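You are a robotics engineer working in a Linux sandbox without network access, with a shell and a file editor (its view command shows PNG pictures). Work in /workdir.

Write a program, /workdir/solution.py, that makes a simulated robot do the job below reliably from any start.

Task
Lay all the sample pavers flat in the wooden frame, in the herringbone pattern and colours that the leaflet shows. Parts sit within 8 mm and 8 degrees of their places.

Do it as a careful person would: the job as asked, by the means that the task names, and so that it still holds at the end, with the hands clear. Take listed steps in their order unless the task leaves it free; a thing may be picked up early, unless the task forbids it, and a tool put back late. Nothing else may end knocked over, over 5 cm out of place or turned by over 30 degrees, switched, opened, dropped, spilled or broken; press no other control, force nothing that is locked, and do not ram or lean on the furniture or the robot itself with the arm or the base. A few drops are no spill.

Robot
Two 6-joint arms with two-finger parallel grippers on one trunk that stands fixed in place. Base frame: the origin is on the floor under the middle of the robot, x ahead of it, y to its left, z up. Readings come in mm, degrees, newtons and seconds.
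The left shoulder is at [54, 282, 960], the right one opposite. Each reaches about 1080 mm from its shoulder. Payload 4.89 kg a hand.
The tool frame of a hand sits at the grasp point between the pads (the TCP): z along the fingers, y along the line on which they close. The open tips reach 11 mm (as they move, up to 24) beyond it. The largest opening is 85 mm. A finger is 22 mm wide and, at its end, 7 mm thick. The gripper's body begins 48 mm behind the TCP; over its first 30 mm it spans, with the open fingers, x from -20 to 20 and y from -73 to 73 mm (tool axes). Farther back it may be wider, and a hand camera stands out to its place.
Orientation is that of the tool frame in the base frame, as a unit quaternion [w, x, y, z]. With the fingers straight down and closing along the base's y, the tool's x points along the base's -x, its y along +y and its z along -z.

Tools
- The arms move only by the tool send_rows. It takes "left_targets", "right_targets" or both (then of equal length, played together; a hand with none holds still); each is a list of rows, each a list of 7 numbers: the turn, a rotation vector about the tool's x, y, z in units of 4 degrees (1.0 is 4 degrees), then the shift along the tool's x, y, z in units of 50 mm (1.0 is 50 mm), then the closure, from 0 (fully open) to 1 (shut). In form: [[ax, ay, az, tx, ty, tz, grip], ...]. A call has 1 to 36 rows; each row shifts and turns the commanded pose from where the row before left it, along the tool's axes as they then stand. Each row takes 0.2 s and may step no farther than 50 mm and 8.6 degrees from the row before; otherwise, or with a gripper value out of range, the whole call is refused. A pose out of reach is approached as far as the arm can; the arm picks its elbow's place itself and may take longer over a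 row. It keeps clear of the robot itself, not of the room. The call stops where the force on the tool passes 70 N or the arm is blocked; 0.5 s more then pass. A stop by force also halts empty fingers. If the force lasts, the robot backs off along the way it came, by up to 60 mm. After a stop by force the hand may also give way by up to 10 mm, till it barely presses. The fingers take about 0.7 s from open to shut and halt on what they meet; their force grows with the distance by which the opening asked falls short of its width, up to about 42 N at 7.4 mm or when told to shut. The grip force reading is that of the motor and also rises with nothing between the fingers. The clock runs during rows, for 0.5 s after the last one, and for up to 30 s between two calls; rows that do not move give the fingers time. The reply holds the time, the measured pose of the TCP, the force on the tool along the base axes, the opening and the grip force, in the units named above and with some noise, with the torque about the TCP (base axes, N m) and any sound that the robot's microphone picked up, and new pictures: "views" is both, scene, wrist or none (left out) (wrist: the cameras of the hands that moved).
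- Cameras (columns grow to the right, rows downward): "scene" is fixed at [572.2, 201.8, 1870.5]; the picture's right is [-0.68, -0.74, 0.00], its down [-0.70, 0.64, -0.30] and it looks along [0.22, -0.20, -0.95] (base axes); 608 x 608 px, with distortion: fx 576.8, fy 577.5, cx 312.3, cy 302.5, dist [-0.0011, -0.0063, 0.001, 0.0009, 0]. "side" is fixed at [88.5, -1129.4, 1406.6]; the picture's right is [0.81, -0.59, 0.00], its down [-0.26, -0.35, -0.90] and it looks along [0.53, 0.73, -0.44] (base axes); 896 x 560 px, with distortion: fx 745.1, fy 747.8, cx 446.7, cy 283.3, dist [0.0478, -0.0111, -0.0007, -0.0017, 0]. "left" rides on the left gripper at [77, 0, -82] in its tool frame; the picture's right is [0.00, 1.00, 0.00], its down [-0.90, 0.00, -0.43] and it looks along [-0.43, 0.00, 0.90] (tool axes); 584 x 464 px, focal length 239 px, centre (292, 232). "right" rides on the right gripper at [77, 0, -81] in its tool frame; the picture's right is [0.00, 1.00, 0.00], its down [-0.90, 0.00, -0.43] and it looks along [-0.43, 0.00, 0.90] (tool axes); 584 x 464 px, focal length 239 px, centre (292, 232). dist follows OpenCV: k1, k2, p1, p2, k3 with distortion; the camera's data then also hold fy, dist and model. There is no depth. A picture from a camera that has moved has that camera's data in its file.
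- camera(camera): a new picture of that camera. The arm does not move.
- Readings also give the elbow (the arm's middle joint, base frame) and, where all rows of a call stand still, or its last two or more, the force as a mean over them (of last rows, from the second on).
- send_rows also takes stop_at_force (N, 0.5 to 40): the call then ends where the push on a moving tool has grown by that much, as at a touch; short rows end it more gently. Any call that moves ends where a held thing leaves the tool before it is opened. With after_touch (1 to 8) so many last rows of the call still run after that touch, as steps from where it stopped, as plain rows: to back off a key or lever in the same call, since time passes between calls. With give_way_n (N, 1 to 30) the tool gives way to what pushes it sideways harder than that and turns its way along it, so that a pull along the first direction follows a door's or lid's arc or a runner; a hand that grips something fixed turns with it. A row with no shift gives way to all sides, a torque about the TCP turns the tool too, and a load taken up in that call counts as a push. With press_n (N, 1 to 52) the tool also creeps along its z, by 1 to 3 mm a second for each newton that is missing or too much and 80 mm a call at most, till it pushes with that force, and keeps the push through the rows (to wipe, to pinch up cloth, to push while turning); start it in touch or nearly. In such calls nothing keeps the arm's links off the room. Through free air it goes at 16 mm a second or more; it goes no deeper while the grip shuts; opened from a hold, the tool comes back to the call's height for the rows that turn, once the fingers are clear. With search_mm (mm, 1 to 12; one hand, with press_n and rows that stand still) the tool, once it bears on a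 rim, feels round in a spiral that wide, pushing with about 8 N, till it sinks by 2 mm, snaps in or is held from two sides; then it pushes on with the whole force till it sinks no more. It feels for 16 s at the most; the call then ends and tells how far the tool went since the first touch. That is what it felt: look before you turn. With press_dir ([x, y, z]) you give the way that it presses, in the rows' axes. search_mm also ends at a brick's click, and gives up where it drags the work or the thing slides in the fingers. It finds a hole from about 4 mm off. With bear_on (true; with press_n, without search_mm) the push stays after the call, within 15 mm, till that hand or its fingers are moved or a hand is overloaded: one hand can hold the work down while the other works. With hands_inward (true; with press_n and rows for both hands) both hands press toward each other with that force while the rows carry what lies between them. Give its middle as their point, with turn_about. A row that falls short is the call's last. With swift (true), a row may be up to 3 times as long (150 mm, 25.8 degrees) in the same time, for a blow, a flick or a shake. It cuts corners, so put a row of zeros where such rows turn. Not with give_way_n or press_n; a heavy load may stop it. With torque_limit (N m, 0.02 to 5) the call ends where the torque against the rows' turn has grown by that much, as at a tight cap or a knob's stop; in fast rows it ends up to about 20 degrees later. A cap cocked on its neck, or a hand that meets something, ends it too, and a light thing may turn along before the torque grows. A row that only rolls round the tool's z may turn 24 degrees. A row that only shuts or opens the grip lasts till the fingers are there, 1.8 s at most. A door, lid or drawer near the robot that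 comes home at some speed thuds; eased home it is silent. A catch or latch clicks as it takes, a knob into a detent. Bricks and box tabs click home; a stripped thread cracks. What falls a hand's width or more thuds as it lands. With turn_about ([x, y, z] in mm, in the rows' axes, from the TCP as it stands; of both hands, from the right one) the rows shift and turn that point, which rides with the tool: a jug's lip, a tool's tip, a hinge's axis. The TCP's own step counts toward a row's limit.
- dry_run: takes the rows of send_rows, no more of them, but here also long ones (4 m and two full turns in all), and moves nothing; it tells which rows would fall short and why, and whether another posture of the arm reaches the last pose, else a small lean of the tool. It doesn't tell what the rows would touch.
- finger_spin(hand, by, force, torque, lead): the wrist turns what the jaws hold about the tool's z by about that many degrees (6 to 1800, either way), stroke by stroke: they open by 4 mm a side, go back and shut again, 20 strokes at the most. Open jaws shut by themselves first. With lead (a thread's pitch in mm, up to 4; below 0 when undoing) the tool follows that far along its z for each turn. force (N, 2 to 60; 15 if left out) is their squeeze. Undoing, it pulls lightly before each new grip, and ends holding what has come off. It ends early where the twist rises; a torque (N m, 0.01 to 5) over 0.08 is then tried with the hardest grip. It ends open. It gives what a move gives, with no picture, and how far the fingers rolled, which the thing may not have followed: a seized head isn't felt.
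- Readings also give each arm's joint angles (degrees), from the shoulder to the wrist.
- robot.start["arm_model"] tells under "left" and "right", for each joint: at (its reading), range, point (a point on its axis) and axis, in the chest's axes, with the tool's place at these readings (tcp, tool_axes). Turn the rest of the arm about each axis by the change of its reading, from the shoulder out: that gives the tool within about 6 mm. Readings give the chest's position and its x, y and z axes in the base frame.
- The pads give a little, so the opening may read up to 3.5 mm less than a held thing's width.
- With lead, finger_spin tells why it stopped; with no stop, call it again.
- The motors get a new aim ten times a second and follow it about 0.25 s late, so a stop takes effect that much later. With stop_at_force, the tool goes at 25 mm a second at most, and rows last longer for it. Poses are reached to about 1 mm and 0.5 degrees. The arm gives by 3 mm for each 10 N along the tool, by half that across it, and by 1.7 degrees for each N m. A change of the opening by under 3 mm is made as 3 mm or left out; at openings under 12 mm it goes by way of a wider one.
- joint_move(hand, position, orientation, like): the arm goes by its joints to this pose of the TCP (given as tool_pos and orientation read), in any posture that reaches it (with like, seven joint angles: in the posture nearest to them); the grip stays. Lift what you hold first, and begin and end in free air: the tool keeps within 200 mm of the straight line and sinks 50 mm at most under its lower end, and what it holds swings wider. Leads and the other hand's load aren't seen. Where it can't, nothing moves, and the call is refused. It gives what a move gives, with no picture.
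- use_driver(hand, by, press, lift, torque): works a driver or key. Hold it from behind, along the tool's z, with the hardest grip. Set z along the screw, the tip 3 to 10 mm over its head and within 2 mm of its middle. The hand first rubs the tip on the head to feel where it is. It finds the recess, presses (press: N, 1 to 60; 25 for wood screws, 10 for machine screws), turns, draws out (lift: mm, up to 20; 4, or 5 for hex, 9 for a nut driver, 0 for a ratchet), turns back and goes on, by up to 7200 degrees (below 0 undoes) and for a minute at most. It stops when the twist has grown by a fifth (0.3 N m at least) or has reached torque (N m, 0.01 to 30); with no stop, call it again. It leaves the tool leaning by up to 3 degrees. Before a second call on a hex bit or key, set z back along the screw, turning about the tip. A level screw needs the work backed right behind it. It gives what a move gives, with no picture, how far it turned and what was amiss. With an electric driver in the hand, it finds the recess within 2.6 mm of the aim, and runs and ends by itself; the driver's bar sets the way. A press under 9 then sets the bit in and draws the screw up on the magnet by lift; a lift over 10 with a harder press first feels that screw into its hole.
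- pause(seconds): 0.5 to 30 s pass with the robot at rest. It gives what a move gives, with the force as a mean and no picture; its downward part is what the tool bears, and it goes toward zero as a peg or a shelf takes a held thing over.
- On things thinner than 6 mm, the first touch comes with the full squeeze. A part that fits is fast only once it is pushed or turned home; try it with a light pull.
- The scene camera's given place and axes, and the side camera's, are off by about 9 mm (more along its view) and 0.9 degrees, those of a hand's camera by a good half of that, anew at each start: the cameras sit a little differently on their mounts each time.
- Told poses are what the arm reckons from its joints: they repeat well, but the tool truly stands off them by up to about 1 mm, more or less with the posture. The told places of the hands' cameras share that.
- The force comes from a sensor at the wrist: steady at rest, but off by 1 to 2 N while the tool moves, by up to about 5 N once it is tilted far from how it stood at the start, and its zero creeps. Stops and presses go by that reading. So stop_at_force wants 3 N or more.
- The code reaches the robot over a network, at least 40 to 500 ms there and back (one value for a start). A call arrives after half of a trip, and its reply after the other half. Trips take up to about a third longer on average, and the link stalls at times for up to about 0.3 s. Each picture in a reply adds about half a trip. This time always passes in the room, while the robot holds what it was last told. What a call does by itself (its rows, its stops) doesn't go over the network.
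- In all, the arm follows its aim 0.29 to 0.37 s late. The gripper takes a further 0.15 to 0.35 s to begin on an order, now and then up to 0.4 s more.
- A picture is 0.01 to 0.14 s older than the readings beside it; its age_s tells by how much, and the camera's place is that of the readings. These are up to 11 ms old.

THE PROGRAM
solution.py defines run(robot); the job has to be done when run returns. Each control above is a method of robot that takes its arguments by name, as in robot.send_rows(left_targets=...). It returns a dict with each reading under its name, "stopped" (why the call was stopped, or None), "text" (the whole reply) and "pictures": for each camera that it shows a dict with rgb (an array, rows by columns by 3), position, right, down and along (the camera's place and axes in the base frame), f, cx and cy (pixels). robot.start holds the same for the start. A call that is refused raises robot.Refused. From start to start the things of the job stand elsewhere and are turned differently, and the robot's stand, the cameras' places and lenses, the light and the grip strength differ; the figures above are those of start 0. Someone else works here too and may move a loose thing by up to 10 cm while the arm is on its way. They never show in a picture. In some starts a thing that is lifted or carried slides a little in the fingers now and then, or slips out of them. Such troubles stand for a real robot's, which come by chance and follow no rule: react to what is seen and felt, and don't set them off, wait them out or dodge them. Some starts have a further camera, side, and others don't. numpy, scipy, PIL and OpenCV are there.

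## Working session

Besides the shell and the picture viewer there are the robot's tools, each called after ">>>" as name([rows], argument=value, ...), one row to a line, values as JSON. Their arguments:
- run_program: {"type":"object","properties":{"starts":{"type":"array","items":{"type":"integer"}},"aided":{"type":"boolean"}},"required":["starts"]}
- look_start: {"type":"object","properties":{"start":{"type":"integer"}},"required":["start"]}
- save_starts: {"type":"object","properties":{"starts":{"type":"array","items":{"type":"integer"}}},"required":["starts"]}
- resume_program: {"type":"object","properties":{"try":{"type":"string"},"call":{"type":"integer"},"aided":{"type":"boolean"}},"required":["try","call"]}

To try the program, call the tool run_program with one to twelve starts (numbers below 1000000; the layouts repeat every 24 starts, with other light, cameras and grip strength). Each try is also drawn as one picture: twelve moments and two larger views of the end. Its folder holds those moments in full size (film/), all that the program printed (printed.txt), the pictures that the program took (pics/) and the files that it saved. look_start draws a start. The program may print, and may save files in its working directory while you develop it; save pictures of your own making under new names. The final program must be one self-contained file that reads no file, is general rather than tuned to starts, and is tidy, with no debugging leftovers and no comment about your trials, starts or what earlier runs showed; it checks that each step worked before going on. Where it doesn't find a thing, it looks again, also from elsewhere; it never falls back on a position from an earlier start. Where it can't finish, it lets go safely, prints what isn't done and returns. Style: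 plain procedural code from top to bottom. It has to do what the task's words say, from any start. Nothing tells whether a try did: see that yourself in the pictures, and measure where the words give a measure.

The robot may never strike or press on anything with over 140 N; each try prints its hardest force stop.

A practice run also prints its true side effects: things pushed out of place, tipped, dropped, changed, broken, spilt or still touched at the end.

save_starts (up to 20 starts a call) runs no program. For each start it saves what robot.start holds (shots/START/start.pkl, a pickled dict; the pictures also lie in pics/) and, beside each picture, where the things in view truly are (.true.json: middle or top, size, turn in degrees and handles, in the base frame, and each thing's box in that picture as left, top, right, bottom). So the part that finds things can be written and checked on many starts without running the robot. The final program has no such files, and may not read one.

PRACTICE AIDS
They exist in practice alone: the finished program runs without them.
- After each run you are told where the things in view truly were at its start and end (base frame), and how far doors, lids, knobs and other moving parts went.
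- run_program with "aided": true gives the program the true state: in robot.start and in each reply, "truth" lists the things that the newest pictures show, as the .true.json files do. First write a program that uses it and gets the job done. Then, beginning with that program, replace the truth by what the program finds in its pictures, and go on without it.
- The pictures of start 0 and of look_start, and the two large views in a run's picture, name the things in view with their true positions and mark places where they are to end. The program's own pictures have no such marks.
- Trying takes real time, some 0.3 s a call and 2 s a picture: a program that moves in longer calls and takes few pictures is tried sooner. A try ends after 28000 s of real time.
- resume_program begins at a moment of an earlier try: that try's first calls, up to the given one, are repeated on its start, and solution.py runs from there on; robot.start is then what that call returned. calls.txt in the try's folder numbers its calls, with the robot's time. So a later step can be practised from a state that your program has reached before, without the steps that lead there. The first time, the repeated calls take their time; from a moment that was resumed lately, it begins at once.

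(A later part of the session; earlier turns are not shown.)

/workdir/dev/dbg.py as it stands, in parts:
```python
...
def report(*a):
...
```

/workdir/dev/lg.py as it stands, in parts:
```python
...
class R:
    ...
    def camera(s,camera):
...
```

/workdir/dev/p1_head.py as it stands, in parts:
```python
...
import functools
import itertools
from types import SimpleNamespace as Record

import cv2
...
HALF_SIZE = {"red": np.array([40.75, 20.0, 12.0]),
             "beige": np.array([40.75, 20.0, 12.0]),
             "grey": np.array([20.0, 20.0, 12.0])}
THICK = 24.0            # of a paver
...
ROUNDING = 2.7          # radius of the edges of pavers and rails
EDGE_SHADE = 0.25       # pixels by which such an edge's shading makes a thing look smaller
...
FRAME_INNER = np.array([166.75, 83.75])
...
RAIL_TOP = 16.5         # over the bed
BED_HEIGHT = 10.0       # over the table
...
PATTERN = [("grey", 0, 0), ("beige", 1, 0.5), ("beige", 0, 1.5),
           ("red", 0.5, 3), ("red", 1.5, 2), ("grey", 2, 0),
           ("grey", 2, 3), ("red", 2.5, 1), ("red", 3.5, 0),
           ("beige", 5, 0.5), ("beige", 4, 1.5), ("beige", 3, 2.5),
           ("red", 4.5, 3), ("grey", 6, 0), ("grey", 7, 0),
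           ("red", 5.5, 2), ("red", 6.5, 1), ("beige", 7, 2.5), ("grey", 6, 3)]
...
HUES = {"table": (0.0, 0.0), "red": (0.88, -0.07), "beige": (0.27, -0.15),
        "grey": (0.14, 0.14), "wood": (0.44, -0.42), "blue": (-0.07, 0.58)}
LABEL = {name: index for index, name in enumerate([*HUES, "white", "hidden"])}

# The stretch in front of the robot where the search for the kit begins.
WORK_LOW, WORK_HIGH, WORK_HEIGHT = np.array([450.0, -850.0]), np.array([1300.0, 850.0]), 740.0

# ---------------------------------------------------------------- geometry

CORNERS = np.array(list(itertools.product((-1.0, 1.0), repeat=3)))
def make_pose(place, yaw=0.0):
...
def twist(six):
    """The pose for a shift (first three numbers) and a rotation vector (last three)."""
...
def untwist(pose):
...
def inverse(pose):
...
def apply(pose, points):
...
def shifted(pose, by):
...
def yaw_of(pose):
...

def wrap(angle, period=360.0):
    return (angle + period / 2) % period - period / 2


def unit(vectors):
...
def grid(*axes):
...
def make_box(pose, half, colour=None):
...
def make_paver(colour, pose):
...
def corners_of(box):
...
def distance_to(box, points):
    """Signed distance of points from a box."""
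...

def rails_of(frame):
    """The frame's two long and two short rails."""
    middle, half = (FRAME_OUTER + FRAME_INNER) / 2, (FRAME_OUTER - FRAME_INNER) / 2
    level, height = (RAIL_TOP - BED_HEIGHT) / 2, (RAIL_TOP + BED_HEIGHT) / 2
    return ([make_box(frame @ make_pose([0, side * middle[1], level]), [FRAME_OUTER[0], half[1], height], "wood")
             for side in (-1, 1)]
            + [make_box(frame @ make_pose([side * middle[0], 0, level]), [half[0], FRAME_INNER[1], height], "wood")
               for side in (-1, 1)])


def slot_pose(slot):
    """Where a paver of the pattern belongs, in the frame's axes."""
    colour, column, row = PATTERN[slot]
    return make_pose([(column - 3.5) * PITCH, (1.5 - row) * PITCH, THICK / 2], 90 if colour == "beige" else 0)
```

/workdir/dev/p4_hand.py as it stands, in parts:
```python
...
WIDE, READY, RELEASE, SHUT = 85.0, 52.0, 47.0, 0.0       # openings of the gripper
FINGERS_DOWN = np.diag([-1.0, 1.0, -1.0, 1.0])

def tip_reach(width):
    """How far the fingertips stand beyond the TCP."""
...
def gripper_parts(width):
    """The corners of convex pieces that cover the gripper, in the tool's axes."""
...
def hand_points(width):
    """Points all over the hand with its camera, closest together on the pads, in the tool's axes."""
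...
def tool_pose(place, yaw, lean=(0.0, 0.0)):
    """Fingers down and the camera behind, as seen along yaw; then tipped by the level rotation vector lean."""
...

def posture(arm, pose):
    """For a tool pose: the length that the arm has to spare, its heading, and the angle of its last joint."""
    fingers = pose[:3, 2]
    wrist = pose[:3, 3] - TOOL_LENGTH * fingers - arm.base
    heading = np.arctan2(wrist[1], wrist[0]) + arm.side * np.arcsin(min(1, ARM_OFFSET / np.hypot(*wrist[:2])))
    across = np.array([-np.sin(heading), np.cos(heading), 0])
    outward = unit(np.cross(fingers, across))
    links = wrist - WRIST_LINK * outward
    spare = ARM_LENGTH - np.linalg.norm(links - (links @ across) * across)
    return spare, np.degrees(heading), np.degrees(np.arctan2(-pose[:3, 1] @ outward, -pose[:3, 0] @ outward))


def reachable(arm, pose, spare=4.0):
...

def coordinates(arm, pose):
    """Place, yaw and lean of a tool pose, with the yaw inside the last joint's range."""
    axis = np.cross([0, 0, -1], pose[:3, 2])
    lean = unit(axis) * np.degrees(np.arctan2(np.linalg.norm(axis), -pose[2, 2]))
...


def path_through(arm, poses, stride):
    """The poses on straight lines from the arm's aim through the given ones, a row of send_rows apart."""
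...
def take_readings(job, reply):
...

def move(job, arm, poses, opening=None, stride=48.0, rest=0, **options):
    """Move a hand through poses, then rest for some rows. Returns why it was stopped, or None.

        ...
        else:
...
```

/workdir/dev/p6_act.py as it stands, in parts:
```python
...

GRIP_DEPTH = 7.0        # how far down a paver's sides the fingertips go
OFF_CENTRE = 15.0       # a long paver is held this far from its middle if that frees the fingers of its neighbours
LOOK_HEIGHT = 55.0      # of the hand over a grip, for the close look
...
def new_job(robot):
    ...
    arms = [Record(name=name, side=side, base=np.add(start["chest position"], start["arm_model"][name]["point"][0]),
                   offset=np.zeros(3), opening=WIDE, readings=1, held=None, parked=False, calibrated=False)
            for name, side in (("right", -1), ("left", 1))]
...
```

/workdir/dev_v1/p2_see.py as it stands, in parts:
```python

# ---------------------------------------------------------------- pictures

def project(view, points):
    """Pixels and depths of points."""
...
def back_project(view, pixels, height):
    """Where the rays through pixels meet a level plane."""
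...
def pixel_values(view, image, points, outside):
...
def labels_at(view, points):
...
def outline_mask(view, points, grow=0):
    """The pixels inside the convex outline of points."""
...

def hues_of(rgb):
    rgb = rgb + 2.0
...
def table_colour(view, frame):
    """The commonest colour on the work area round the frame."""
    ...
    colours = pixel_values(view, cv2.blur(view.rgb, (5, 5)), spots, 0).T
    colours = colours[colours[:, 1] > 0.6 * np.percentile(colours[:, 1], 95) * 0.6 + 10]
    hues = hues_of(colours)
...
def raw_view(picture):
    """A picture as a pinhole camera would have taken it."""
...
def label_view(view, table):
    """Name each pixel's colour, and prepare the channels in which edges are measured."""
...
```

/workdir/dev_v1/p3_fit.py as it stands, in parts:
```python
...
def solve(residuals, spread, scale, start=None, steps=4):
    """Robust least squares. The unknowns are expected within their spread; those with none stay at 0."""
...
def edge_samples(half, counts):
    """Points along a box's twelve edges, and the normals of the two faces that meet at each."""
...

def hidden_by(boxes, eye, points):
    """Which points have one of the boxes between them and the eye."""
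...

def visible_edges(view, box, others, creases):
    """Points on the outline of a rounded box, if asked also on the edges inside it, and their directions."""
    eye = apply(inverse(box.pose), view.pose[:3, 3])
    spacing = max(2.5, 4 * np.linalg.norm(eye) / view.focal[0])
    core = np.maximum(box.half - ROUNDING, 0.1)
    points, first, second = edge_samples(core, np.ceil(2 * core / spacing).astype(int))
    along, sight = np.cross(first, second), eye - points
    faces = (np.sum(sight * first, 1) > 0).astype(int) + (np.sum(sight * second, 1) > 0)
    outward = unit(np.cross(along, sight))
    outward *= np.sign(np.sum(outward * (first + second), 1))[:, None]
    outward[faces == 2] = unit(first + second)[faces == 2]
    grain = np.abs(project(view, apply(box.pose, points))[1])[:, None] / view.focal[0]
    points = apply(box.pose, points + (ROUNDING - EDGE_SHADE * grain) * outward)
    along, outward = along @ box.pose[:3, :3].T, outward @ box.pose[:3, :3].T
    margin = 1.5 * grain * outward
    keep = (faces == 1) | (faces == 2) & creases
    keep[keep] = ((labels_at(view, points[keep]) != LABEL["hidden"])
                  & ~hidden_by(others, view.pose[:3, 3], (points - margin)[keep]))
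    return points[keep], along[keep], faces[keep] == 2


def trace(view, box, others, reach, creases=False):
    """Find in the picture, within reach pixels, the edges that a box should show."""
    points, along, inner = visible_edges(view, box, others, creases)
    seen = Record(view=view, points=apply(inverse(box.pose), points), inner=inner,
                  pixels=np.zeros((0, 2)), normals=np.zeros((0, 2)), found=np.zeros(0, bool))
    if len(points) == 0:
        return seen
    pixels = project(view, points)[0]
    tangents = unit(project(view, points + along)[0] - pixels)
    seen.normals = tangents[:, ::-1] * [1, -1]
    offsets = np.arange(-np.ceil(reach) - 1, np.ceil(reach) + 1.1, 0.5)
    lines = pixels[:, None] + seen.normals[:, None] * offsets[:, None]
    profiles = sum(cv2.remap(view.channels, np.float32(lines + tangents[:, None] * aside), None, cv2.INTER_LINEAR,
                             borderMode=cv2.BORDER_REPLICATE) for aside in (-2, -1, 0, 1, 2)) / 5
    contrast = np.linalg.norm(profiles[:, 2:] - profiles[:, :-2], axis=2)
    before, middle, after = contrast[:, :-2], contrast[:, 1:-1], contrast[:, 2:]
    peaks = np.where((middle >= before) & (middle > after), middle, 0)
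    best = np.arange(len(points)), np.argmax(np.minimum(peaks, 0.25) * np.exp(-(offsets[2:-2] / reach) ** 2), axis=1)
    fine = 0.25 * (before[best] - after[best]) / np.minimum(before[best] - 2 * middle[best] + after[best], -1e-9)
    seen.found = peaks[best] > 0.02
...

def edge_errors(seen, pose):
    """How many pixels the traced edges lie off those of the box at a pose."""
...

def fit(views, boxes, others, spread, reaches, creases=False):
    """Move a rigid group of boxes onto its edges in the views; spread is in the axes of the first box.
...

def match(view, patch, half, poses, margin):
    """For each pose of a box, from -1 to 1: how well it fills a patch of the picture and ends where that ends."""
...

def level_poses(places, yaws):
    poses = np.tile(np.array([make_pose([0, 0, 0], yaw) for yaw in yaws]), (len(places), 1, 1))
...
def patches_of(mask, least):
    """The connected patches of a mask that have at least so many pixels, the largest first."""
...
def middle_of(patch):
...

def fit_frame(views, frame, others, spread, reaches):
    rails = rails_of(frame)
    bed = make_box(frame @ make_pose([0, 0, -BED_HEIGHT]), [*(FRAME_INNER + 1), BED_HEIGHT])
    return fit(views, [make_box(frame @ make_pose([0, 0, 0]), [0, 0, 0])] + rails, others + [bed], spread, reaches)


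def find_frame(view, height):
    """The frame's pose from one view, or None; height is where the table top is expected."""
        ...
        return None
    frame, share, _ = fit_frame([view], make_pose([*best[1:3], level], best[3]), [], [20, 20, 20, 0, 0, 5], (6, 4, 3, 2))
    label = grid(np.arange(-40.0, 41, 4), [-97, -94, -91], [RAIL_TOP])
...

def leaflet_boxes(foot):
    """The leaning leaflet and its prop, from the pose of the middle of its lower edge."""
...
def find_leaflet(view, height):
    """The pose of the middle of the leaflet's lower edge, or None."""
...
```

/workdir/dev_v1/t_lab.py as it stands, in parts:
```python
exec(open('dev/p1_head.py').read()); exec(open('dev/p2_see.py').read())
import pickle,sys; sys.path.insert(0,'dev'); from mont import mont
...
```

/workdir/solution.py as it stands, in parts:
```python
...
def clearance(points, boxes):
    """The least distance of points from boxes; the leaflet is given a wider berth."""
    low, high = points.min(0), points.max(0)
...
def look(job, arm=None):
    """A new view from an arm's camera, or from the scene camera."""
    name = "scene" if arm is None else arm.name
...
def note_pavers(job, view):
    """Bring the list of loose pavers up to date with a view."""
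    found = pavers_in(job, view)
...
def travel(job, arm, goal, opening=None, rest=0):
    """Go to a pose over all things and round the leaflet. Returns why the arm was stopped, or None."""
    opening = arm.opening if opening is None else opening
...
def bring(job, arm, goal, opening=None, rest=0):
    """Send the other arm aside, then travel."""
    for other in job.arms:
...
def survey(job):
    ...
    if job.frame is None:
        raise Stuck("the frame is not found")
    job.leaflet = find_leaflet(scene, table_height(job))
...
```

View /workdir/v/a.png

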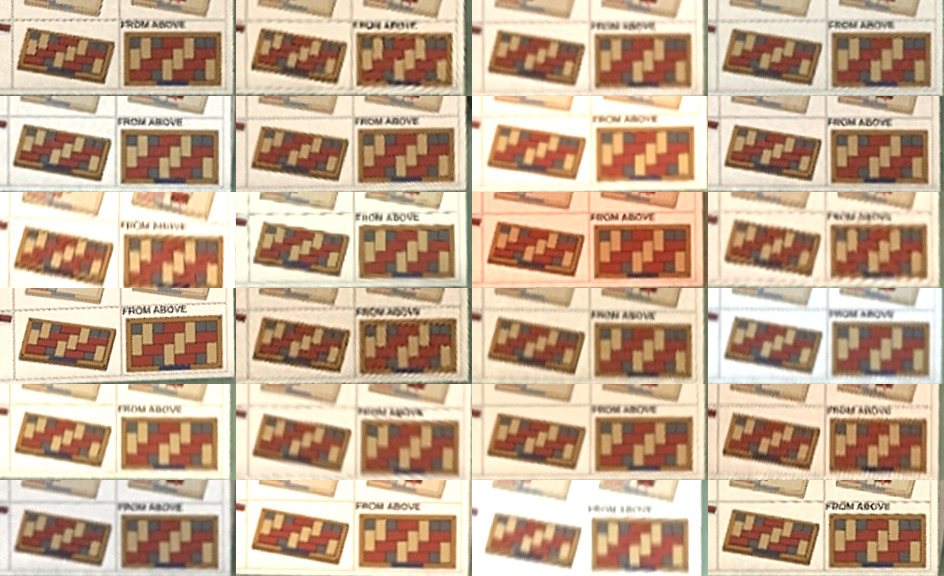

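```bash
cd /workdir; rm -rf dev_v2; cp -r dev dev_v2; cd dev; python3 - <<'E'
import re
def sub(path, old, new, count=1):
    s=open(path).read(); assert old in s, (path, old); open(path,'w').write(s.replace(old,new,count))

# ---- p1
sub('p1_head.py','[*HUES, "white", "hidden"]','[*HUES, "white", "sand", "hidden"]')
sub('p1_head.py','''# ---------------------------------------------------------------- geometry
''','''
class Setback(Exception):
    """A step went wrong; the job goes on from what is known now."""


class Stuck(Exception):
    """The job cannot be carried on."""


# ---------------------------------------------------------------- geometry
''')
sub('p1_head.py','''def wrap(angle''','''def tilt_of(pose):
    """The angle between a pose's z axis and the upright."""
    return np.degrees(np.arccos(min(1.0, abs(pose[2, 2]))))


def wrap(angle''')
sub('p1_head.py','''def rails_of(frame):''','''def entry_into(box, eye, points):
    """Where the ray from the eye through each point enters a box: 1 at the point, infinite if it misses."""
    into = inverse(box.pose)
    origin = apply(into, eye)
    rays = apply(into, points) - origin + 1e-9
    near, far = np.sort([(-box.half - origin) / rays, (box.half - origin) / rays], axis=0)
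    return np.where((near.max(1) < far.min(1)) & (far.min(1) > 0), near.max(1), np.inf)


def restated(box):
    """The same box with its axes named in each of the 24 ways."""
    turns = [twist([0, 0, 0, *turn]).round() for turn in Rotation.create_group("O").as_rotvec(degrees=True)]
    return [make_box(box.pose @ turn, box.half @ np.abs(turn[:3, :3]), box.colour) for turn in turns]


def turns_of(box):
    """The turns about its z axis that leave a box looking the same."""
    return [make_pose([0, 0, 0], turn) for turn in range(0, 360, 90 if box.half[0] == box.half[1] else 180)]


def rails_of(frame):''')
sub('p1_head.py','''def slot_pose(slot):''','''def bed_of(frame):
    return make_box(frame @ make_pose([0, 0, -BED_HEIGHT]), [*(FRAME_INNER + 1), BED_HEIGHT], "sand")


def slot_pose(slot):''')

# ---- p2
sub('p2_see.py','''def hues_of(rgb):''','''def expected_labels(view, boxes, height):
    """The labels that a view would have with nothing but the boxes on a table at that height."""
    labels = np.full(view.labels.shape, LABEL["table"], np.uint8)
    nearest = np.full(labels.shape, np.inf)
    for box in boxes:
        mask, entry = outline_mask(view, corners_of(box)), np.full(labels.shape, np.inf)
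        entry[mask] = entry_into(box, view.pose[:3, 3], back_project(view, np.argwhere(mask)[:, ::-1], height))
        labels[entry < nearest] = LABEL[box.colour]
        nearest = np.minimum(nearest, entry)
    return labels


def disc(size):
    return cv2.getStructuringElement(cv2.MORPH_ELLIPSE, (int(size) | 1,) * 2)


def reshaped(mask, operation, size):
    return cv2.morphologyEx(np.uint8(mask), operation, disc(size)) > 0


def smooth_areas(view):
    """Where a view has no speckle. This tells beige pavers from the sand, which has their colour."""
    light = np.log(view.rgb.sum(2) + 6)
    speckle = np.abs(cv2.GaussianBlur(light, (0, 0), 1.2) - cv2.GaussianBlur(light, (0, 0), 2.5))
    speckle = cv2.morphologyEx(speckle, cv2.MORPH_CLOSE, disc(9))
    table = speckle[view.labels == LABEL["table"]]
    smooth = speckle < 0.007 + (np.median(table) if len(table) else 0.005)
    return reshaped(reshaped(smooth, cv2.MORPH_OPEN, 7), cv2.MORPH_DILATE, 9)


def hues_of(rgb):''')
sub('p2_see.py','colours[:, 1] > 0.6 * np.percentile(colours[:, 1], 95) * 0.6 + 10','colours[:, 1] > 0.36 * np.percentile(colours[:, 1], 95) + 10')

# ---- p3
s=open('p3_fit.py').read()
a=s.index('def hidden_by'); b=s.index('def edge_errors')
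s=s[:a]+'''def visible_edges(view, box, others, creases):
    """Points on the outline of a rounded box, if asked also on the edges inside it.

    Returns them with their directions along the edge and out of the box, and which are inside the outline."""
    eye = apply(inverse(box.pose), view.pose[:3, 3])
    spacing = max(2.5, 4 * np.linalg.norm(eye) / view.focal[0])
    core = np.maximum(box.half - ROUNDING, 0.1)
    points, first, second = edge_samples(core, np.ceil(2 * core / spacing).astype(int))
    along, sight = np.cross(first, second), eye - points
    faces = (np.sum(sight * first, 1) > 0).astype(int) + (np.sum(sight * second, 1) > 0)
    outward = unit(np.cross(along, sight))
    outward *= np.sign(np.sum(outward * (first + second), 1))[:, None]
    outward[faces == 2] = unit(first + second)[faces == 2]
    grain = np.abs(project(view, apply(box.pose, points))[1])[:, None] / view.focal[0]
    points = apply(box.pose, points + (ROUNDING - EDGE_SHADE * grain) * outward)
    along, outward = along @ box.pose[:3, :3].T, outward @ box.pose[:3, :3].T
    keep = ((faces == 1) | (faces == 2) & creases) & (labels_at(view, points) != LABEL["hidden"])
    within = points - 1.5 * grain * outward
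    for other in others:
        keep[keep] = entry_into(other, view.pose[:3, 3], within[keep]) >= 1
    return points[keep], along[keep], outward[keep], faces[keep] == 2


def trace(view, box, others, reach, creases=False):
    """Find in the picture, within reach pixels, the edges that a box should show."""
    points, along, outward, inner = visible_edges(view, box, others, creases)
    seen = Record(view=view, points=apply(inverse(box.pose), points), inner=inner,
                  pixels=np.zeros((0, 2)), normals=np.zeros((0, 2)), found=np.zeros(0, bool))
    if len(points) == 0:
        return seen
    pixels = project(view, points)[0]
    tangents = unit(project(view, points + along)[0] - pixels)
    seen.normals = tangents[:, ::-1] * [1, -1]
    seen.normals[np.sum((project(view, points + outward)[0] - pixels) * seen.normals, 1) < 0] *= -1
    offsets = np.arange(-np.ceil(reach) - 1, np.ceil(reach) + 1.1, 0.5)
    lines = pixels[:, None] + seen.normals[:, None] * offsets[:, None]
    profiles = sum(cv2.remap(view.channels, np.float32(lines + tangents[:, None] * aside), None, cv2.INTER_LINEAR,
                             borderMode=cv2.BORDER_REPLICATE) for aside in (-2, -1, 0, 1, 2)) / 5
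    contrast = np.linalg.norm(profiles[:, 2:] - profiles[:, :-2], axis=2)
    before, middle, after = contrast[:, :-2], contrast[:, 1:-1], contrast[:, 2:]
    peaks = np.where((middle >= before) & (middle > after), middle, 0)
    inside, outside = (cv2.remap(view.labels, np.float32(lines[:, 2:-2] + seen.normals[:, None] * aside), None,
                                 cv2.INTER_NEAREST) == LABEL[box.colour] for aside in (-2.5, 2.5))
    likely = np.exp(-(offsets[2:-2] / reach) ** 2) * np.where(inside, 1, 0.2) * np.where(outside & ~inner[:, None], 0.5, 1)
    best = np.arange(len(points)), np.argmax(np.minimum(peaks, 0.25) * likely, axis=1)
    fine = 0.25 * (before[best] - after[best]) / np.minimum(before[best] - 2 * middle[best] + after[best], -1e-9)
    seen.found = peaks[best] > 0.02
    seen.pixels = pixels + seen.normals * np.where(seen.found, offsets[2:-2][best[1]] + fine, 0)[:, None]
    return seen


'''+s[b:]
a=s.index('def fit(views'); b=s.index('def match(')
s=s[:a]+'''def fit(views, origin, boxes, others, spread, reaches, creases=False):
    """Move a rigid group of boxes onto its edges in the views; spread is in the axes of the origin.

    Returns the origin's new pose, the share of the edges that agree, and how many points were tried."""
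    mounts = [inverse(origin) @ box.pose for box in boxes]
    values = np.zeros(6)
    for reach in reaches:
        moved = [make_box(origin @ twist(values) @ mount, box.half, box.colour) for box, mount in zip(boxes, mounts)]
        traces = [(trace(view, box, others + [part for part in moved if part is not box], reach, creases), mount)
                  for view in views for box, mount in zip(moved, mounts)]
        traces = [(seen, mount) for seen, mount in traces if len(seen.points)]
        if not traces:
            return Record(pose=origin, share=0.0, count=0)

        def residuals(trial):
            pose = origin @ twist(trial)
            return np.concatenate([edge_errors(seen, pose @ mount) for seen, mount in traces])

        values = solve(residuals, spread, 0.2 * reach, values, steps=3)
    agreeing = np.concatenate([seen.found for seen, _ in traces]) & (np.abs(residuals(values)) < 0.8)
    return Record(pose=origin @ twist(values), share=agreeing.mean(), count=len(agreeing))


def fit_box(views, box, pose, others, spread, reaches, creases=False):
    return fit(views, pose, [make_box(pose, box.half, box.colour)], others, spread, reaches, creases)


'''+s[b:]
s=s.replace('''def level_poses(''','''def climb(poses, rate):
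    """From each pose, go by ever smaller random steps to the best one near it. Returns these, the best first.

    rate gives the worth of poses when the steps have a given size."""
    chance = np.random.default_rng(0)
    for size in np.geomspace(16, 1, 16):
        steps = chance.normal(0, size, (len(poses), 80, 6)) * (chance.random((len(poses), 80, 6)) < 0.5)
        steps[:, 0] = 0
        steps, trials = steps.reshape(-1, 6), np.repeat(poses, 80, axis=0)
        trials[:, :3, :3] = Rotation.from_rotvec(steps[:, 3:], degrees=True).as_matrix() @ trials[:, :3, :3]
        trials[:, :3, 3] += steps[:, :3]
        worth = rate(trials, size).reshape(len(poses), 80)
        poses = trials[np.arange(len(poses)) * 80 + worth.argmax(1)]
    return poses[np.argsort(-worth.max(1))]


def level_poses(''')
a=s.index('def fit_frame'); b=s.index('def find_frame')
s=s[:a]+'''def fit_frame(views, frame, others, spread, reaches):
    return fit(views, frame, rails_of(frame), others + [bed_of(frame)], spread, reaches)


'''+s[b:]
a=s.index('    frame, share, _ = fit_frame([view], make_pose([*best'); b=s.index('def leaflet_boxes')
s=s[:a]+'''    frame = make_pose([*best[1:3], level], best[3])
    grain = np.linalg.norm(frame[:3, 3] - view.pose[:3, 3]) / view.focal[0]
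    found = fit_frame([view], frame, [], [20, 20, 20, 0, 0, 5], np.maximum(np.array([12, 8, 5, 3]) / grain, 2))
    if found.share < 0.4:
        return None
    frame = fit_frame([view], make_pose([*frame[:2, 3], level], yaw_of(found.pose)), [], [20, 20, 0, 0, 0, 2],
                      np.maximum(np.array([12, 8]) / grain, 2)).pose
    label = grid(np.arange(-40.0, 41, 4), [-97, -94, -91], [RAIL_TOP])
    near, far = (np.mean(labels_at(view, apply(found.pose, label * [side, side, 1])) == LABEL["blue"]) for side in (1, -1))
    return frame @ make_pose([0, 0, 0], 180 if far > near + 0.15 else 0)


'''+s[b:]
open('p3_fit.py','w').write(s)

# ---- p4
s=open('p4_hand.py').read()
s=s.replace('''def posture(arm, pose):''','''def aimed_pose(arm, place, roll, lean):
    """A tool pose at a place, rolled by so much from the arm's heading, with the fingers leaning away from the shoulder."""
    heading = np.arctan2(*(place - arm.base)[1::-1])
    return tool_pose(place, np.degrees(heading) + 8 * arm.side + roll, lean * np.array([np.sin(heading), -np.cos(heading)]))


def posture(arm, pose):''')
s=s.replace('''def coordinates(arm, pose):''','''def within_reach(arm, pose):
    """A tool pose, drawn toward the shoulder if the arm is too short for it."""
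    for _ in range(40):
        if posture(arm, pose)[0] < 2:
            pose = shifted(pose, unit((arm.base - pose[:3, 3]) * [1, 1, 0]) * 3)
    return pose


def coordinates(arm, pose):''')
a=s.index('def move(')
s=s[:a]+'''def mark_lost(job, colour, place):
    """Put a paver on the list of those to look for, with the place to begin at."""
    job.lost.append(Record(colour=colour, place=np.array([*place[:2], job.level + THICK])))


def holding(arm, paver):
    return abs(arm.width - 2 * paver.half[1]) < 5


def move(job, arm, poses, opening=None, stride=48.0, rest=0, **options):
    """Move a hand through poses, then rest for some rows. Returns why it ended short, or None.

    Rows count from the pose last commanded. That is kept as the arm's aim, and drawn toward the readings."""
    if opening is not None:
        arm.opening = opening
    closure = float(1 - arm.opening / WIDE)
    path = path_through(arm, poses, stride)
    path += [path[-1] if path else arm.aim] * rest
    for first in range(0, len(path), 36):
        part = path[first:first + 36]
        steps = [untwist(inverse(start) @ end) for start, end in zip([arm.aim] + part, part)]
        rows = [[*np.round(step[3:] / 4, 6).tolist(), *np.round(step[:3] / 50, 6).tolist(), closure] for step in steps]
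        reply = job.robot.send_rows(**{arm.name + "_targets": rows}, **options)
        take_readings(job, reply)
        miss = untwist(inverse(part[-1]) @ arm.pose)
        stopped = reply["stopped"] or ("the hand fell short of its aim" if np.abs(miss).max() > 4 else None)
        arm.readings = 1 if stopped else arm.readings + 1
        arm.aim = arm.pose if stopped else part[-1] @ twist(miss * max(0.15, 1 / arm.readings))
        if arm.held is not None and (not holding(arm, arm.held) or "left the tool" in (stopped or "")):
            mark_lost(job, arm.held.colour, arm.pose[:3, 3])
            arm.held = None
            raise Setback("a paver slipped out of the fingers")
        if stopped:
            return stopped
    return None


def set_opening(job, arm, opening):
    move(job, arm, [], opening, rest=1)


def lift(job, arm, height, rest=0):
    move(job, arm, [within_reach(arm, shifted(arm.aim, [0, 0, height]))], rest=rest)


def feel_down(job, arm, pose, force=5.0, stride=3.0):
    """Go slowly to a pose. Returns whether something was touched on the way."""
    return move(job, arm, [pose], stride=stride, stop_at_force=force) is not None
'''
open('p4_hand.py','w').write(s)
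E
cat > p5_world.py <<'E'

# ---------------------------------------------------------------- what is where

def laid_pavers(job, but=None):
    return [make_paver(PATTERN[slot][0], job.frame @ pose) for slot, pose in job.laid.items() if slot != but]


def slot_paver(job, slot):
    """A paver as it should lie in a slot."""
    return make_paver(PATTERN[slot][0], job.frame @ slot_pose(slot))


def open_slots(job):
    return [slot for slot in range(len(PATTERN)) if slot not in job.laid]


def missing_colours(job):
    """A colour for each paver that the pattern still needs and that is not known to lie anywhere."""
    at_hand = job.loose + [arm.held for arm in job.arms if arm.held is not None]
    return list((Counter(PATTERN[slot][0] for slot in open_slots(job)) - Counter(paver.colour for paver in at_hand)).elements())


def leaflet_of(job):
    return [] if job.leaflet is None else leaflet_boxes(job.leaflet)


def low_things(job, but=None):
    """The frame with its bed, and all pavers that are not in a hand."""
    if job.frame is None:
        return []
    return rails_of(job.frame) + [bed_of(job.frame)] + laid_pavers(job) + [paver for paver in job.loose if paver is not but]


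def things(job, but=None):
    return low_things(job, but) + leaflet_of(job)


def add_loose(job, colour, pose, sure):
    job.loose.append(Record(**vars(make_paver(colour, pose)), sure=sure, grain=3.0))


def forget(job, paver):
    job.loose = [other for other in job.loose if other is not paver]


def lies_flat_at(paver, height):
    return tilt_of(paver.pose) < 2 and abs(paver.pose[2, 3] - THICK / 2 - height) < 2


def clearance(points, boxes):
    """The least distance of points from boxes; the leaflet is given a wider berth."""
    low, high = points.min(0), points.max(0)
    least = 60.0
    for box in boxes:
        extent = np.abs(box.pose[:3, :3]) @ box.half + least + 10
        if (box.pose[:3, 3] + extent > low).all() and (box.pose[:3, 3] - extent < high).all():
            least = min(least, distance_to(box, points).min() - (10 if box.colour == "white" else 0))
    return least


def hand_clearance(job, pose, opening, boxes):
    points = apply(pose, hand_points(opening))
    return min(clearance(points, boxes), points[:, 2].min() - job.level)


def rim_points(paver):
    return apply(paver.pose, edge_samples(paver.half, (paver.half // 2.5).astype(int))[0])


def waist_points(paver):
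    """Points round a paver at half its height."""
    return apply(paver.pose, edge_samples(paver.half * [1, 1, 0], [*(paver.half[:2] // 2).astype(int), 0])[0])


def overlap(first, second):
    return min(distance_to(first, second.pose[:3, 3]), distance_to(second, first.pose[:3, 3])) < 8


def on_table(job, points, margin):
    return all(cv2.pointPolygonTest(job.outline, (float(x), float(y)), True) >= margin for x, y, _ in points)


# ---------------------------------------------------------------- reading the views

def look(job, arm=None):
    """A new view from an arm's camera, or from the scene camera."""
    name = "scene" if arm is None else arm.name
    view = raw_view(job.robot.camera(camera=name)["pictures"][name])
    view.arm = arm
    if arm is not None:
        view.tool = view.told @ inverse(arm.mount)
        view.tool[:3, 3] = arm.pose[:3, 3]
        view.told = view.tool @ arm.mount
    view.pose = view.told @ twist(job.camera_error[name])
    if name not in job.table_colour:
        job.table_colour[name] = table_colour(view, job.frame)
    label_view(view, job.table_colour[name])
    if arm is not None:
        for part in gripper_parts(arm.width):
            view.labels[outline_mask(view, apply(view.tool, part), 2 if arm.calibrated else 18)] = LABEL["hidden"]
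    return view


def grain_at(view, place):
    """The size of a pixel at a place."""
    return np.linalg.norm(place - view.pose[:3, 3]) / view.focal[0]


def covered_by(view, boxes):
    mask = np.zeros(view.labels.shape, bool)
    for box in boxes:
        mask |= outline_mask(view, corners_of(box), 2)
    return mask


def note_table(job, view):
    """Widen the outline of the table to what a view shows of it."""
    green = reshaped(view.labels == LABEL["table"], cv2.MORPH_OPEN, 5)
    corners = [back_project(view, cv2.convexHull(np.argwhere(patch)[:, ::-1].astype(np.int32))[:, 0], job.level)[:, :2]
               for patch in patches_of(green, 2500)]
    job.outline = cv2.convexHull(np.float32(np.clip(np.vstack([job.outline[:, 0], *corners]), WORK_LOW, WORK_HIGH)))


def beyond_table(job, view):
    """The pixels that do not look onto the table."""
    pixels = grid(*(np.arange(0, size, 4) for size in view.labels.shape))[:, ::-1]
    inside = [on_table(job, [place], 0) for place in back_project(view, pixels, job.level)]
    coarse = np.uint8(inside).reshape(-1, (view.labels.shape[1] + 3) // 4)
    return cv2.resize(coarse, view.labels.shape[::-1], interpolation=cv2.INTER_NEAREST) == 0


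def pavers_in(job, view):
    """The pavers that a view shows lying flat on the table."""
    known = rails_of(job.frame) + [bed_of(job.frame)] + laid_pavers(job) + leaflet_of(job)
    unclear = covered_by(view, known) | (view.labels == LABEL["hidden"])
    found = []
    for colour, half in HALF_SIZE.items():
        blind = unclear | beyond_table(job, view) if colour == "grey" else unclear
        shows = view.labels == LABEL[colour]
        image = cv2.GaussianBlur(np.float32(np.where(blind, 0.5, shows)), (0, 0), 1.0)
        patches = patches_of(reshaped(shows & ~blind, cv2.MORPH_OPEN, 5), 100)
        while patches:
            patch = patches.pop()
            middle = back_project(view, middle_of(patch), job.level + THICK / 2)
            grain = grain_at(view, middle)
            if grain > 3.2 or patch.sum() * grain ** 2 < 1.6 * half[0] * half[1] or not on_table(job, [middle], -40):
                continue
            around = np.arange(-5, 6) * half[0] / 7
            poses = level_poses(middle + grid(around, around, [0]), np.arange(0, 90 if colour == "grey" else 180, 10))
            pose = poses[match(view, image, half, poses, 5).argmax()]
            around = np.arange(-2, 3) * 1.5
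            poses = level_poses(pose[:3, 3] + grid(around, around, [0]), yaw_of(pose) + around * 2)
            scores = match(view, image, half, poses, 3)
            if scores.max() < 0.45:
                continue
            found.append(Record(**vars(make_paver(colour, poses[scores.argmax()])), grain=grain, score=scores.max()))
            rest = patch & ~outline_mask(view, corners_of(found[-1]), 3)
            if rest.sum() < 0.8 * patch.sum():
                patches += patches_of(rest, 100)
    for paver in found:
        others = known + [other for other in found if other is not paver]
        result = fit_box([view], paver, paver.pose, others, [4, 4, 0, 0, 0, 6], (max(2.0, 3 / paver.grain), 2, 1.5))
        paver.pose, paver.sure = result.pose, paver.grain < 1.3 and paver.score > 0.75 and result.share > 0.65
        paver.share = result.share
    return found


def note_pavers(job, view, take_new=True):
    """Bring the list of loose pavers up to date with a view."""
    found = [paver for paver in pavers_in(job, view) if take_new or paver.sure]
    kept = []
    for paver in job.loose:
        again = next((other for other in found if overlap(paver, other)), None)
        if again is not None:
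            found = [other for other in found if other is not again]
            better = again.sure or not paver.sure and again.grain < paver.grain
            kept.append(again if better and lies_flat_at(paver, job.level) else paver)
        else:
            labels = labels_at(view, apply(paver.pose, grid(*np.linspace(-0.6, 0.6, 4) * paver.half[:, None])))
            if np.mean(labels == LABEL["table"]) < 0.5:
                kept.append(paver)
    job.loose = kept + found if take_new else kept


def note_frame(job, view, held=()):
    """Follow the frame in a view. If its rails are not where they were, it is to be found afresh."""
    others = laid_pavers(job) + job.loose + list(held)
    result = fit_frame([view], job.frame, others, [0.2, 0.2, 0.1, 0, 0, 0.03], (3, 1.5))
    rails = rails_of(result.pose)
    checks = [fit_box([view], rail, rail.pose, others + [bed_of(result.pose)] + [other for other in rails if other is not rail],
                      np.full(6, 0.01), (3,)) for rail in rails]
    report('frame', result.share, result.count, untwist(inverse(job.frame) @ result.pose)[[0, 1, 2, 5]], [(round(float(c.share), 2), c.count) for c in checks])
    if any(check.count > 25 and check.share < 0.25 for check in checks):
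        job.frame_known = False
    elif result.share > 0.6:
        job.frame = result.pose


def note_laid(job, view, slot):
    """Measure how a laid paver lies; it counts as checked if the view shows it there, flat on the bed."""
    paver = make_paver(PATTERN[slot][0], job.frame @ job.laid[slot])
    others = rails_of(job.frame) + laid_pavers(job, but=slot) + job.loose
    top = paver.pose @ make_pose([0, 0, THICK / 2])
    spots = apply(top, grid(*np.linspace(-0.6, 0.6, 5) * paver.half[:2, None], [0]))
    if np.mean(labels_at(view, spots) == LABEL[paver.colour]) < 0.7:
        report('laid', slot, 'colour', np.mean(labels_at(view, spots) == LABEL[paver.colour]))
        return
    shade = np.median(pixel_values(view, view.channels, spots, 0), axis=1)
    likeness = np.exp(-np.sum((view.channels - shade) ** 2, axis=2) / (0.3 * np.linalg.norm(shade)) ** 2)
    likeness = np.float32(np.where(view.labels == LABEL["hidden"], 0.5, likeness))
    around = np.arange(-7.0, 8)
    poses = level_poses(top[:3, 3] + grid(around, around, [0]), yaw_of(top) + around[1:-1] * 1.5)
    matched = poses[match(view, likeness, paver.half * [1, 1, 0] - [1.5, 1.5, 0], poses, 1.5).argmax()]
    results = [fit_box([view], paver, pose, others, [1, 1, 0, 0, 0, 1.5], (3, 2, 1.5))
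               for pose in (paver.pose, shifted(matched, [0, 0, -THICK / 2]))]
    best = max(results, key=lambda result: result.share)
    report('laid', slot, [round(float(r.share), 2) for r in results], best.count, untwist(inverse(slot_pose(slot)) @ inverse(job.frame) @ best.pose)[[0, 1, 5]],
           'moved', untwist(inverse(paver.pose) @ best.pose)[[0, 1, 5]])
    if best.share > 0.65:
        job.laid[slot] = inverse(job.frame) @ best.pose
        job.unchecked.discard(slot)


def note_held(arm, view):
    """Measure how the paver lies in the fingers, where it may have slid or swung."""
    before = view.tool @ arm.held.pose
    best = fit_box([view], arm.held, before, [], [2, 0.5, 0.5, 0, 0.2, 0.3], (4, 2, 1.5), creases=True)
    first = best.share
    if best.share < 0.85:
        tips = apply(inverse(arm.held.pose), [0, 0, tip_reach(arm.width) - GRIP_DEPTH / 2])
        starts = [before @ twist([*tips, 0, pitch, 0]) @ make_pose([aside, 0, depth] - tips)
                  for aside, depth, pitch in grid([-10, -5, 0, 5, 10], [-3, 0], [-30, -20, -10, 0, 10, 20, 30])]
        other = max((fit_box([view], arm.held, start, [], [3, 0.5, 2, 0, 5, 0.3], (6, 3, 1.5), creases=True)
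                     for start in starts), key=lambda result: result.share)
        if other.share > best.share + 0.12:
            best = other
    arm.held.sure = best.share > 0.5
    report('held' if best.share == first and arm.held.sure else 'SLID', first, best.share, best.count, untwist(inverse(before) @ best.pose)[[0, 1, 2, 4]])
    if arm.held.sure:
        arm.held.pose = inverse(view.tool) @ best.pose


# ---------------------------------------------------------------- getting about

def travel(job, arm, goal, opening=None, rest=0):
    """Go to a pose over all things and round the leaflet."""
    opening = arm.opening if opening is None else opening
    top = max([job.level + BED_HEIGHT + THICK] + [corners_of(paver)[:, 2].max() for paver in job.loose])
    if arm.held is None:
        points, gap, stride = hand_points(opening), 65.0 if missing_colours(job) else 25.0, 48.0
    else:
        points, gap, stride = np.vstack([hand_points(40.0), rim_points(arm.held)]), 12.0 if arm.held.sure else 40.0, 30.0

    def over(pose):
        return within_reach(arm, shifted(pose, [0, 0, max(0.0, top + gap - apply(pose, points)[:, 2].min())]))

    if opening != arm.opening and over(arm.aim)[2, 3] > arm.aim[2, 3] + 25:
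        move(job, arm, [over(arm.aim)])
    start, end = over(arm.aim), over(goal)
    best = None
    for backs in sorted(itertools.product((0, 80, 200), repeat=2), key=sum):
        detour = [shifted(pose, [-np.clip(pose[0, 3] - SAFE_AHEAD, 0, back), 0, 0]) for pose, back in zip((start, end), backs)]
        route = [start, *detour, end, goal]
        route = [pose for pose, last in zip(route, [arm.aim] + route) if np.abs(pose - last).max() > 1e-6] or [goal]
        room = min(min(clearance(apply(pose, points), leaflet_of(job)), posture(arm, pose)[0] + 1)
                   for pose in path_through(arm, route, 20.0))
        if best is None or room > best[0]:
            best = room, route
        if room > 0:
            break
    if best[0] <= 0: report('TIGHT', best[0], start[:3, 3], end[:3, 3])
    stopped = move(job, arm, best[1], opening, stride, rest)
    if stopped:
        raise Setback(stopped)


def park(job, arm):
    if not arm.parked:
        travel(job, arm, tool_pose([380, 620 * arm.side, arm.base[2] + 40], 30 * arm.side))
        arm.parked = True


def bring(job, arm, goal, opening=None, rest=0):
    """Send the other arm aside, then travel."""
    for other in job.arms:
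        if other is not arm:
            park(job, other)
    arm.parked = False
    travel(job, arm, goal, opening, rest)


def look_from(job, arm, pose):
    bring(job, arm, pose, WIDE if arm.held is None else None, rest=2)
    return look(job, arm)


def views_of(job, place, distance, rolls):
    """Views of a place by the handiest arm, one for each roll of its hand that is possible."""
    arm = min(job.arms, key=lambda arm: (arm.held is None, np.linalg.norm(place - arm.base) + 100 * arm.parked))
    for roll in rolls:
        for lean in range(0, 60, 10):
            pose = aimed_pose(arm, place, roll, lean) @ make_pose([0, 0, -distance])
            if reachable(arm, pose) and hand_clearance(job, pose, WIDE, things(job)) > 15:
                yield look_from(job, arm, pose)
                break


def overviews(job):
    """Views of the whole work area: from the scene camera with the arms aside, then from the hands."""
    if all(arm.held is None for arm in job.arms):
        for arm in job.arms:
            park(job, arm)
        yield look(job)
    for x, y in ((780, -50), (750, -350), (980, -400), (750, -600), (780, 100), (750, 350), (980, 400), (750, 600)):
        yield from views_of(job, np.array([x, y, job.level]), 220, [0])


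# ---------------------------------------------------------------- the survey

def seek_frame(job):
    """Find the frame afresh, first from above the place where it was seen last."""
    for view in itertools.chain(views_of(job, job.frame[:3, 3], 190, [0]), overviews(job)):
        if view.arm is not None:
            if view.arm.held is not None:
                view.labels[outline_mask(view, apply(view.tool, corners_of(view.arm.held)), 3)] = LABEL["hidden"]
            frame = find_frame(view, job.level)
            if frame is not None:
                report('seek frame', untwist(inverse(job.frame) @ frame))
                job.frame, job.frame_known = frame, True
                return
    raise Stuck("the frame is not found")


def calibrate(job, arm):
    """Find how a hand's camera truly sits, from views of the frame all round. Returns whether they agree.

    The first arm also fixes where the frame is; the second one's readings get an offset to agree with that."""
    first = arm is job.arms[0]
    views = []
    for aside, ahead, height, yaw, lean in ((40, -10, 190, 0, (0, 0)), (110, -20, 90, 90, (0, 0)),
                                            (60, -70, 130, -170, (0, 0)), (60, -20, 110, -90, (0, 0)),
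                                            (60, 30, 120, 0, (0, -25)), (120, -40, 110, 0, (-20, 0))):
        place = job.frame[:3, 3] + [ahead, aside * arm.side, height]
        poses = (tool_pose(place - [back, 0, 0], yaw * arm.side, (lean[0] * arm.side, lean[1])) for back in range(0, 200, 10))
        pose = next((pose for pose in poses if reachable(arm, pose) and hand_clearance(job, pose, WIDE, things(job)) > 15), None)
        if pose is not None:
            views.append(look_from(job, arm, pose))

    def settle(values):
        for view in views:
            view.pose = shifted(view.told, np.zeros(3) if first else values[6:9]) @ twist(values[:6])
        return shifted(job.frame, values[6:9]) @ make_pose([0, 0, 0], values[9]) if first else job.frame

    values = np.zeros(10)
    for reach in (20, 14, 8, 5, 3, 2, 1.5):
        frame = settle(values)
        rails = rails_of(frame)
        traces = [(trace(view, rail, [bed_of(frame)] + [other for other in rails if other is not rail], reach),
                   inverse(frame) @ rail.pose) for view in views for rail in rails]
        traces = [(seen, mount) for seen, mount in traces if len(seen.points)]
        if len(traces) < 8:
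            return False

        def residuals(trial):
            pose = settle(trial)
            return np.concatenate([edge_errors(seen, pose @ mount) for seen, mount in traces])

        values = solve(residuals, [5, 5, 5, 0.6, 0.6, 0.6] + ([10, 10, 10, 2] if first else [2, 2, 2, 0]), 0.2 * reach, values, 3)
    share = np.mean(np.concatenate([seen.found for seen, _ in traces]) & (np.abs(residuals(values)) < 0.8))
    report('calibrated', arm.name, values, share, np.median(np.abs(residuals(values))))
    if share < 0.6:
        return False
    job.frame = settle(values)
    job.level = job.frame[2, 3] - BED_HEIGHT
    job.camera_error[arm.name], arm.calibrated = values[:6], True
    if not first:
        shift = values[6:9]
        arm.offset, arm.pose, arm.aim = arm.offset + shift, shifted(arm.pose, shift), shifted(arm.aim, shift)
    return True


def survey(job):
    """Find the frame, the leaflet, the table and the pavers, and bring all cameras into agreement."""
    views = []
    for view in overviews(job):
        views.append(view)
        job.leaflet = find_leaflet(view, job.level) if job.leaflet is None else job.leaflet
        job.frame = find_frame(view, job.level) if job.frame is None else job.frame
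        if job.leaflet is not None and job.frame is not None:
            break
    if job.frame is None:
        raise Stuck("the frame is not found")
    seek_frame(job)
    if not all(calibrate(job, arm) for arm in job.arms):
        raise Setback("the views of the frame do not agree")
    scene = views[0]
    rough = find_frame(scene, job.level)
    if rough is not None:
        seen = fit_frame([scene], rough, [], [10, 10, 10, 1, 1, 2], (4, 3, 2)).pose
        scene.pose = job.frame @ inverse(seen) @ scene.pose
        job.camera_error["scene"] = untwist(inverse(scene.told) @ scene.pose)
        leaflet = find_leaflet(scene, job.level)
        job.leaflet = job.leaflet if leaflet is None else leaflet
    job.outline = cv2.convexHull(np.float32(corners_of(bed_of(job.frame))[:, :2]))
    for view in views:
        note_table(job, view)
    note_pavers(job, scene)
    report('survey', job.frame[:3, 3], yaw_of(job.frame), job.camera_error['scene'], len(job.loose))


# ---------------------------------------------------------------- looking for a paver that is not where it was

def evidence_of(job, view, colour):
    """For each pixel: 1 where a colour shows that no known thing explains, 0 where it does not show, else 0.5."""
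    expected = expected_labels(view, low_things(job), job.level)
    shows = view.labels == LABEL[colour]
    explained = reshaped(expected == LABEL[colour], cv2.MORPH_DILATE, 5) | covered_by(view, leaflet_of(job))
    if colour == "grey":
        explained |= beyond_table(job, view)
    if colour == "beige":
        sand = reshaped(expected == LABEL["sand"], cv2.MORPH_DILATE, 5)
        shows &= ~sand | smooth_areas(view) & (view.arm is not None)
    return np.float32(np.where(view.labels == LABEL["hidden"], 0.5, shows * np.where(explained, 0.5, 1.0)))


def unexplained_spots(job, view, colour):
    """The places where a view may show a paver that is on no list, the likeliest first."""
    spots = []
    for patch in patches_of(reshaped(evidence_of(job, view, colour) == 1, cv2.MORPH_OPEN, 5), 60):
        spot = back_project(view, middle_of(patch), job.level + THICK)
        grain = grain_at(view, spot)
        if grain < 3.2 and patch.sum() * grain ** 2 > 250 and on_table(job, [spot], -20):
            spots.append((patch.sum() * grain ** 2, spot))
    report('spots', colour, [(int(area), spot[:2].round()) for area, spot in spots])
    return [spot for _, spot in sorted(spots, key=lambda entry: -entry[0])]


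def height_map(job, spot):
    """A function that gives, near a spot, the height of the known things under points."""
    span = np.arange(-150.0, 151, 2)
    cells = grid(span, span, [0]) + [*spot[:2], 0]
    heights = np.full(len(cells), job.level)
    for box in low_things(job):
        under = distance_to(box, cells + [0, 0, box.pose[2, 3]]) < -2
        heights[under] = np.maximum(heights[under], box.pose[2, 3] + box.half[2])

    def height_under(points):
        i, j = np.clip(np.rint((points[..., :2] - cells[0, :2]) / 2), 0, len(span) - 1).astype(int).T
        return heights[i * len(span) + j].T

    return height_under


def pose_in(job, views, colour, spot):
    """The pose of an unlisted paver that lies in any way near a spot, or None if the views show none."""
    half = HALF_SIZE[colour]
    images = [evidence_of(job, view, colour) for view in views]
    height_under = height_map(job, spot)
    rim = edge_samples(half, (half // 4).astype(int))[0]

    @functools.lru_cache
    def blurred(size):
        return [cv2.GaussianBlur(image, (0, 0), 0.5 + size / 2) for image in images]

    def rate(poses, size):
        points = rim @ poses[:, :3, :3].transpose(0, 2, 1) + poses[:, None, :3, 3]
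        afloat = np.abs((points[..., 2] - height_under(points)).min(1))
        matches = [match(view, image, half, poses, 2 + size / 4) for view, image in zip(views, blurred(size))]
        return np.mean(matches, axis=0) - 0.02 * np.maximum(afloat - 2, 0) / size

    lying = [twist([0, 0, rise, *turn]) for rise, turn in ((-8, (0, 0, 0)), (18, (0, 0, 0)), (5, (0, 25, 0)), (5, (90, 0, 0)))]
    starts = [make_pose(spot, yaw) @ way for yaw in range(0, 360, 30) for way in lying] + [twist([*spot + [0, 0, 20], 0, 90, 0])]
    paver, others = make_paver(colour, np.eye(4)), low_things(job)
    results = [fit_box(views, paver, pose, others, [2, 2, 2, 4, 4, 4], (5, 3, 2, 1.5), creases=True)
               for pose in climb(np.array(starts), rate)[:8]]
    for result in results:
        result.score = rate(result.pose[None], 1.0)[0]
    best = max(results, key=lambda result: result.score + result.share)
    report('pose', colour, len(views), best.score, best.share, best.count, best.pose[:3, 3], yaw_of(best.pose), tilt_of(best.pose))
    if best.score < 0.2 or best.share < 0.5:
        return None
    for height in (job.level, job.level + BED_HEIGHT):
        if tilt_of(best.pose) < 5 and abs(best.pose[2, 3] - THICK / 2 - height) < 3:
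            level = make_pose([*best.pose[:2, 3], height + THICK / 2], yaw_of(best.pose))
            return fit_box(views, paver, level, others, [2, 2, 0, 0, 0, 3], (3, 2, 1.5)).pose
    return best.pose


def locate(job, colour, spot):
    """Look at a spot from several sides and list the paver that lies there. Returns whether it is a new one."""
    turn = 35 * (len(job.failures) % 3 - 1)
    views = list(views_of(job, spot, 100, [turn - 110, turn, turn + 110]))
    for view in views:
        note_pavers(job, view, take_new=False)
    pose = pose_in(job, views, colour, spot) if views else None
    if pose is None:
        return False
    paver = make_paver(colour, pose)
    listed = len(job.loose) + len(job.laid)
    job.loose = [other for other in job.loose if other.colour != colour or not overlap(paver, other)]
    for slot, other in zip(list(job.laid), laid_pavers(job)):
        if other.colour == colour and overlap(paver, other):
            take_back(job, slot)
    add_loose(job, colour, pose, sure=True)
    return len(job.loose) + len(job.laid) > listed


def take_back(job, slot):
    """Count a slot as open again. Returns the pose that its paver had."""
    job.unchecked.discard(slot)
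    return job.frame @ job.laid.pop(slot)


def seek_paver(job, colour, place):
    """Look for a paver that is on no list: round a place if one is given, and all over while one is missing."""
    nearby = () if place is None else views_of(job, place, 150, [0, 120])
    all_over = overviews(job)
    tried = []
    for view in itertools.chain(nearby, iter(lambda: next(all_over, None) if colour in missing_colours(job) else None, None)):
        note_pavers(job, view, take_new=False)
        for spot in unexplained_spots(job, view, colour)[:3]:
            if sum(np.linalg.norm(spot - other) < 30 for other in tried) < 2:
                tried.append(spot)
                if locate(job, colour, spot):
                    return
E
python3 - <<'E'
p='/workdir/dev/p1_head.py'; s=open(p).read()
s=s.replace('import itertools\n','import itertools\nfrom collections import Counter\n')
s=s.replace('np.array([1300.0, 850.0]), 740.0\n','np.array([1300.0, 850.0]), 740.0\nSAFE_AHEAD = 760.0      # detours come no nearer to the robot, so that what is carried stays over the table\n')
open(p,'w').write(s)
p='/workdir/dev/p4_hand.py'; s=open(p).read()
s=s.replace('FINGERS_DOWN = np','GRIP_DEPTH = 7.0        # how far down a paver\'s sides the fingertips go\nFINGERS_DOWN = np',1)
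open(p,'w').write(s)
E
```

```text
(no output)
```

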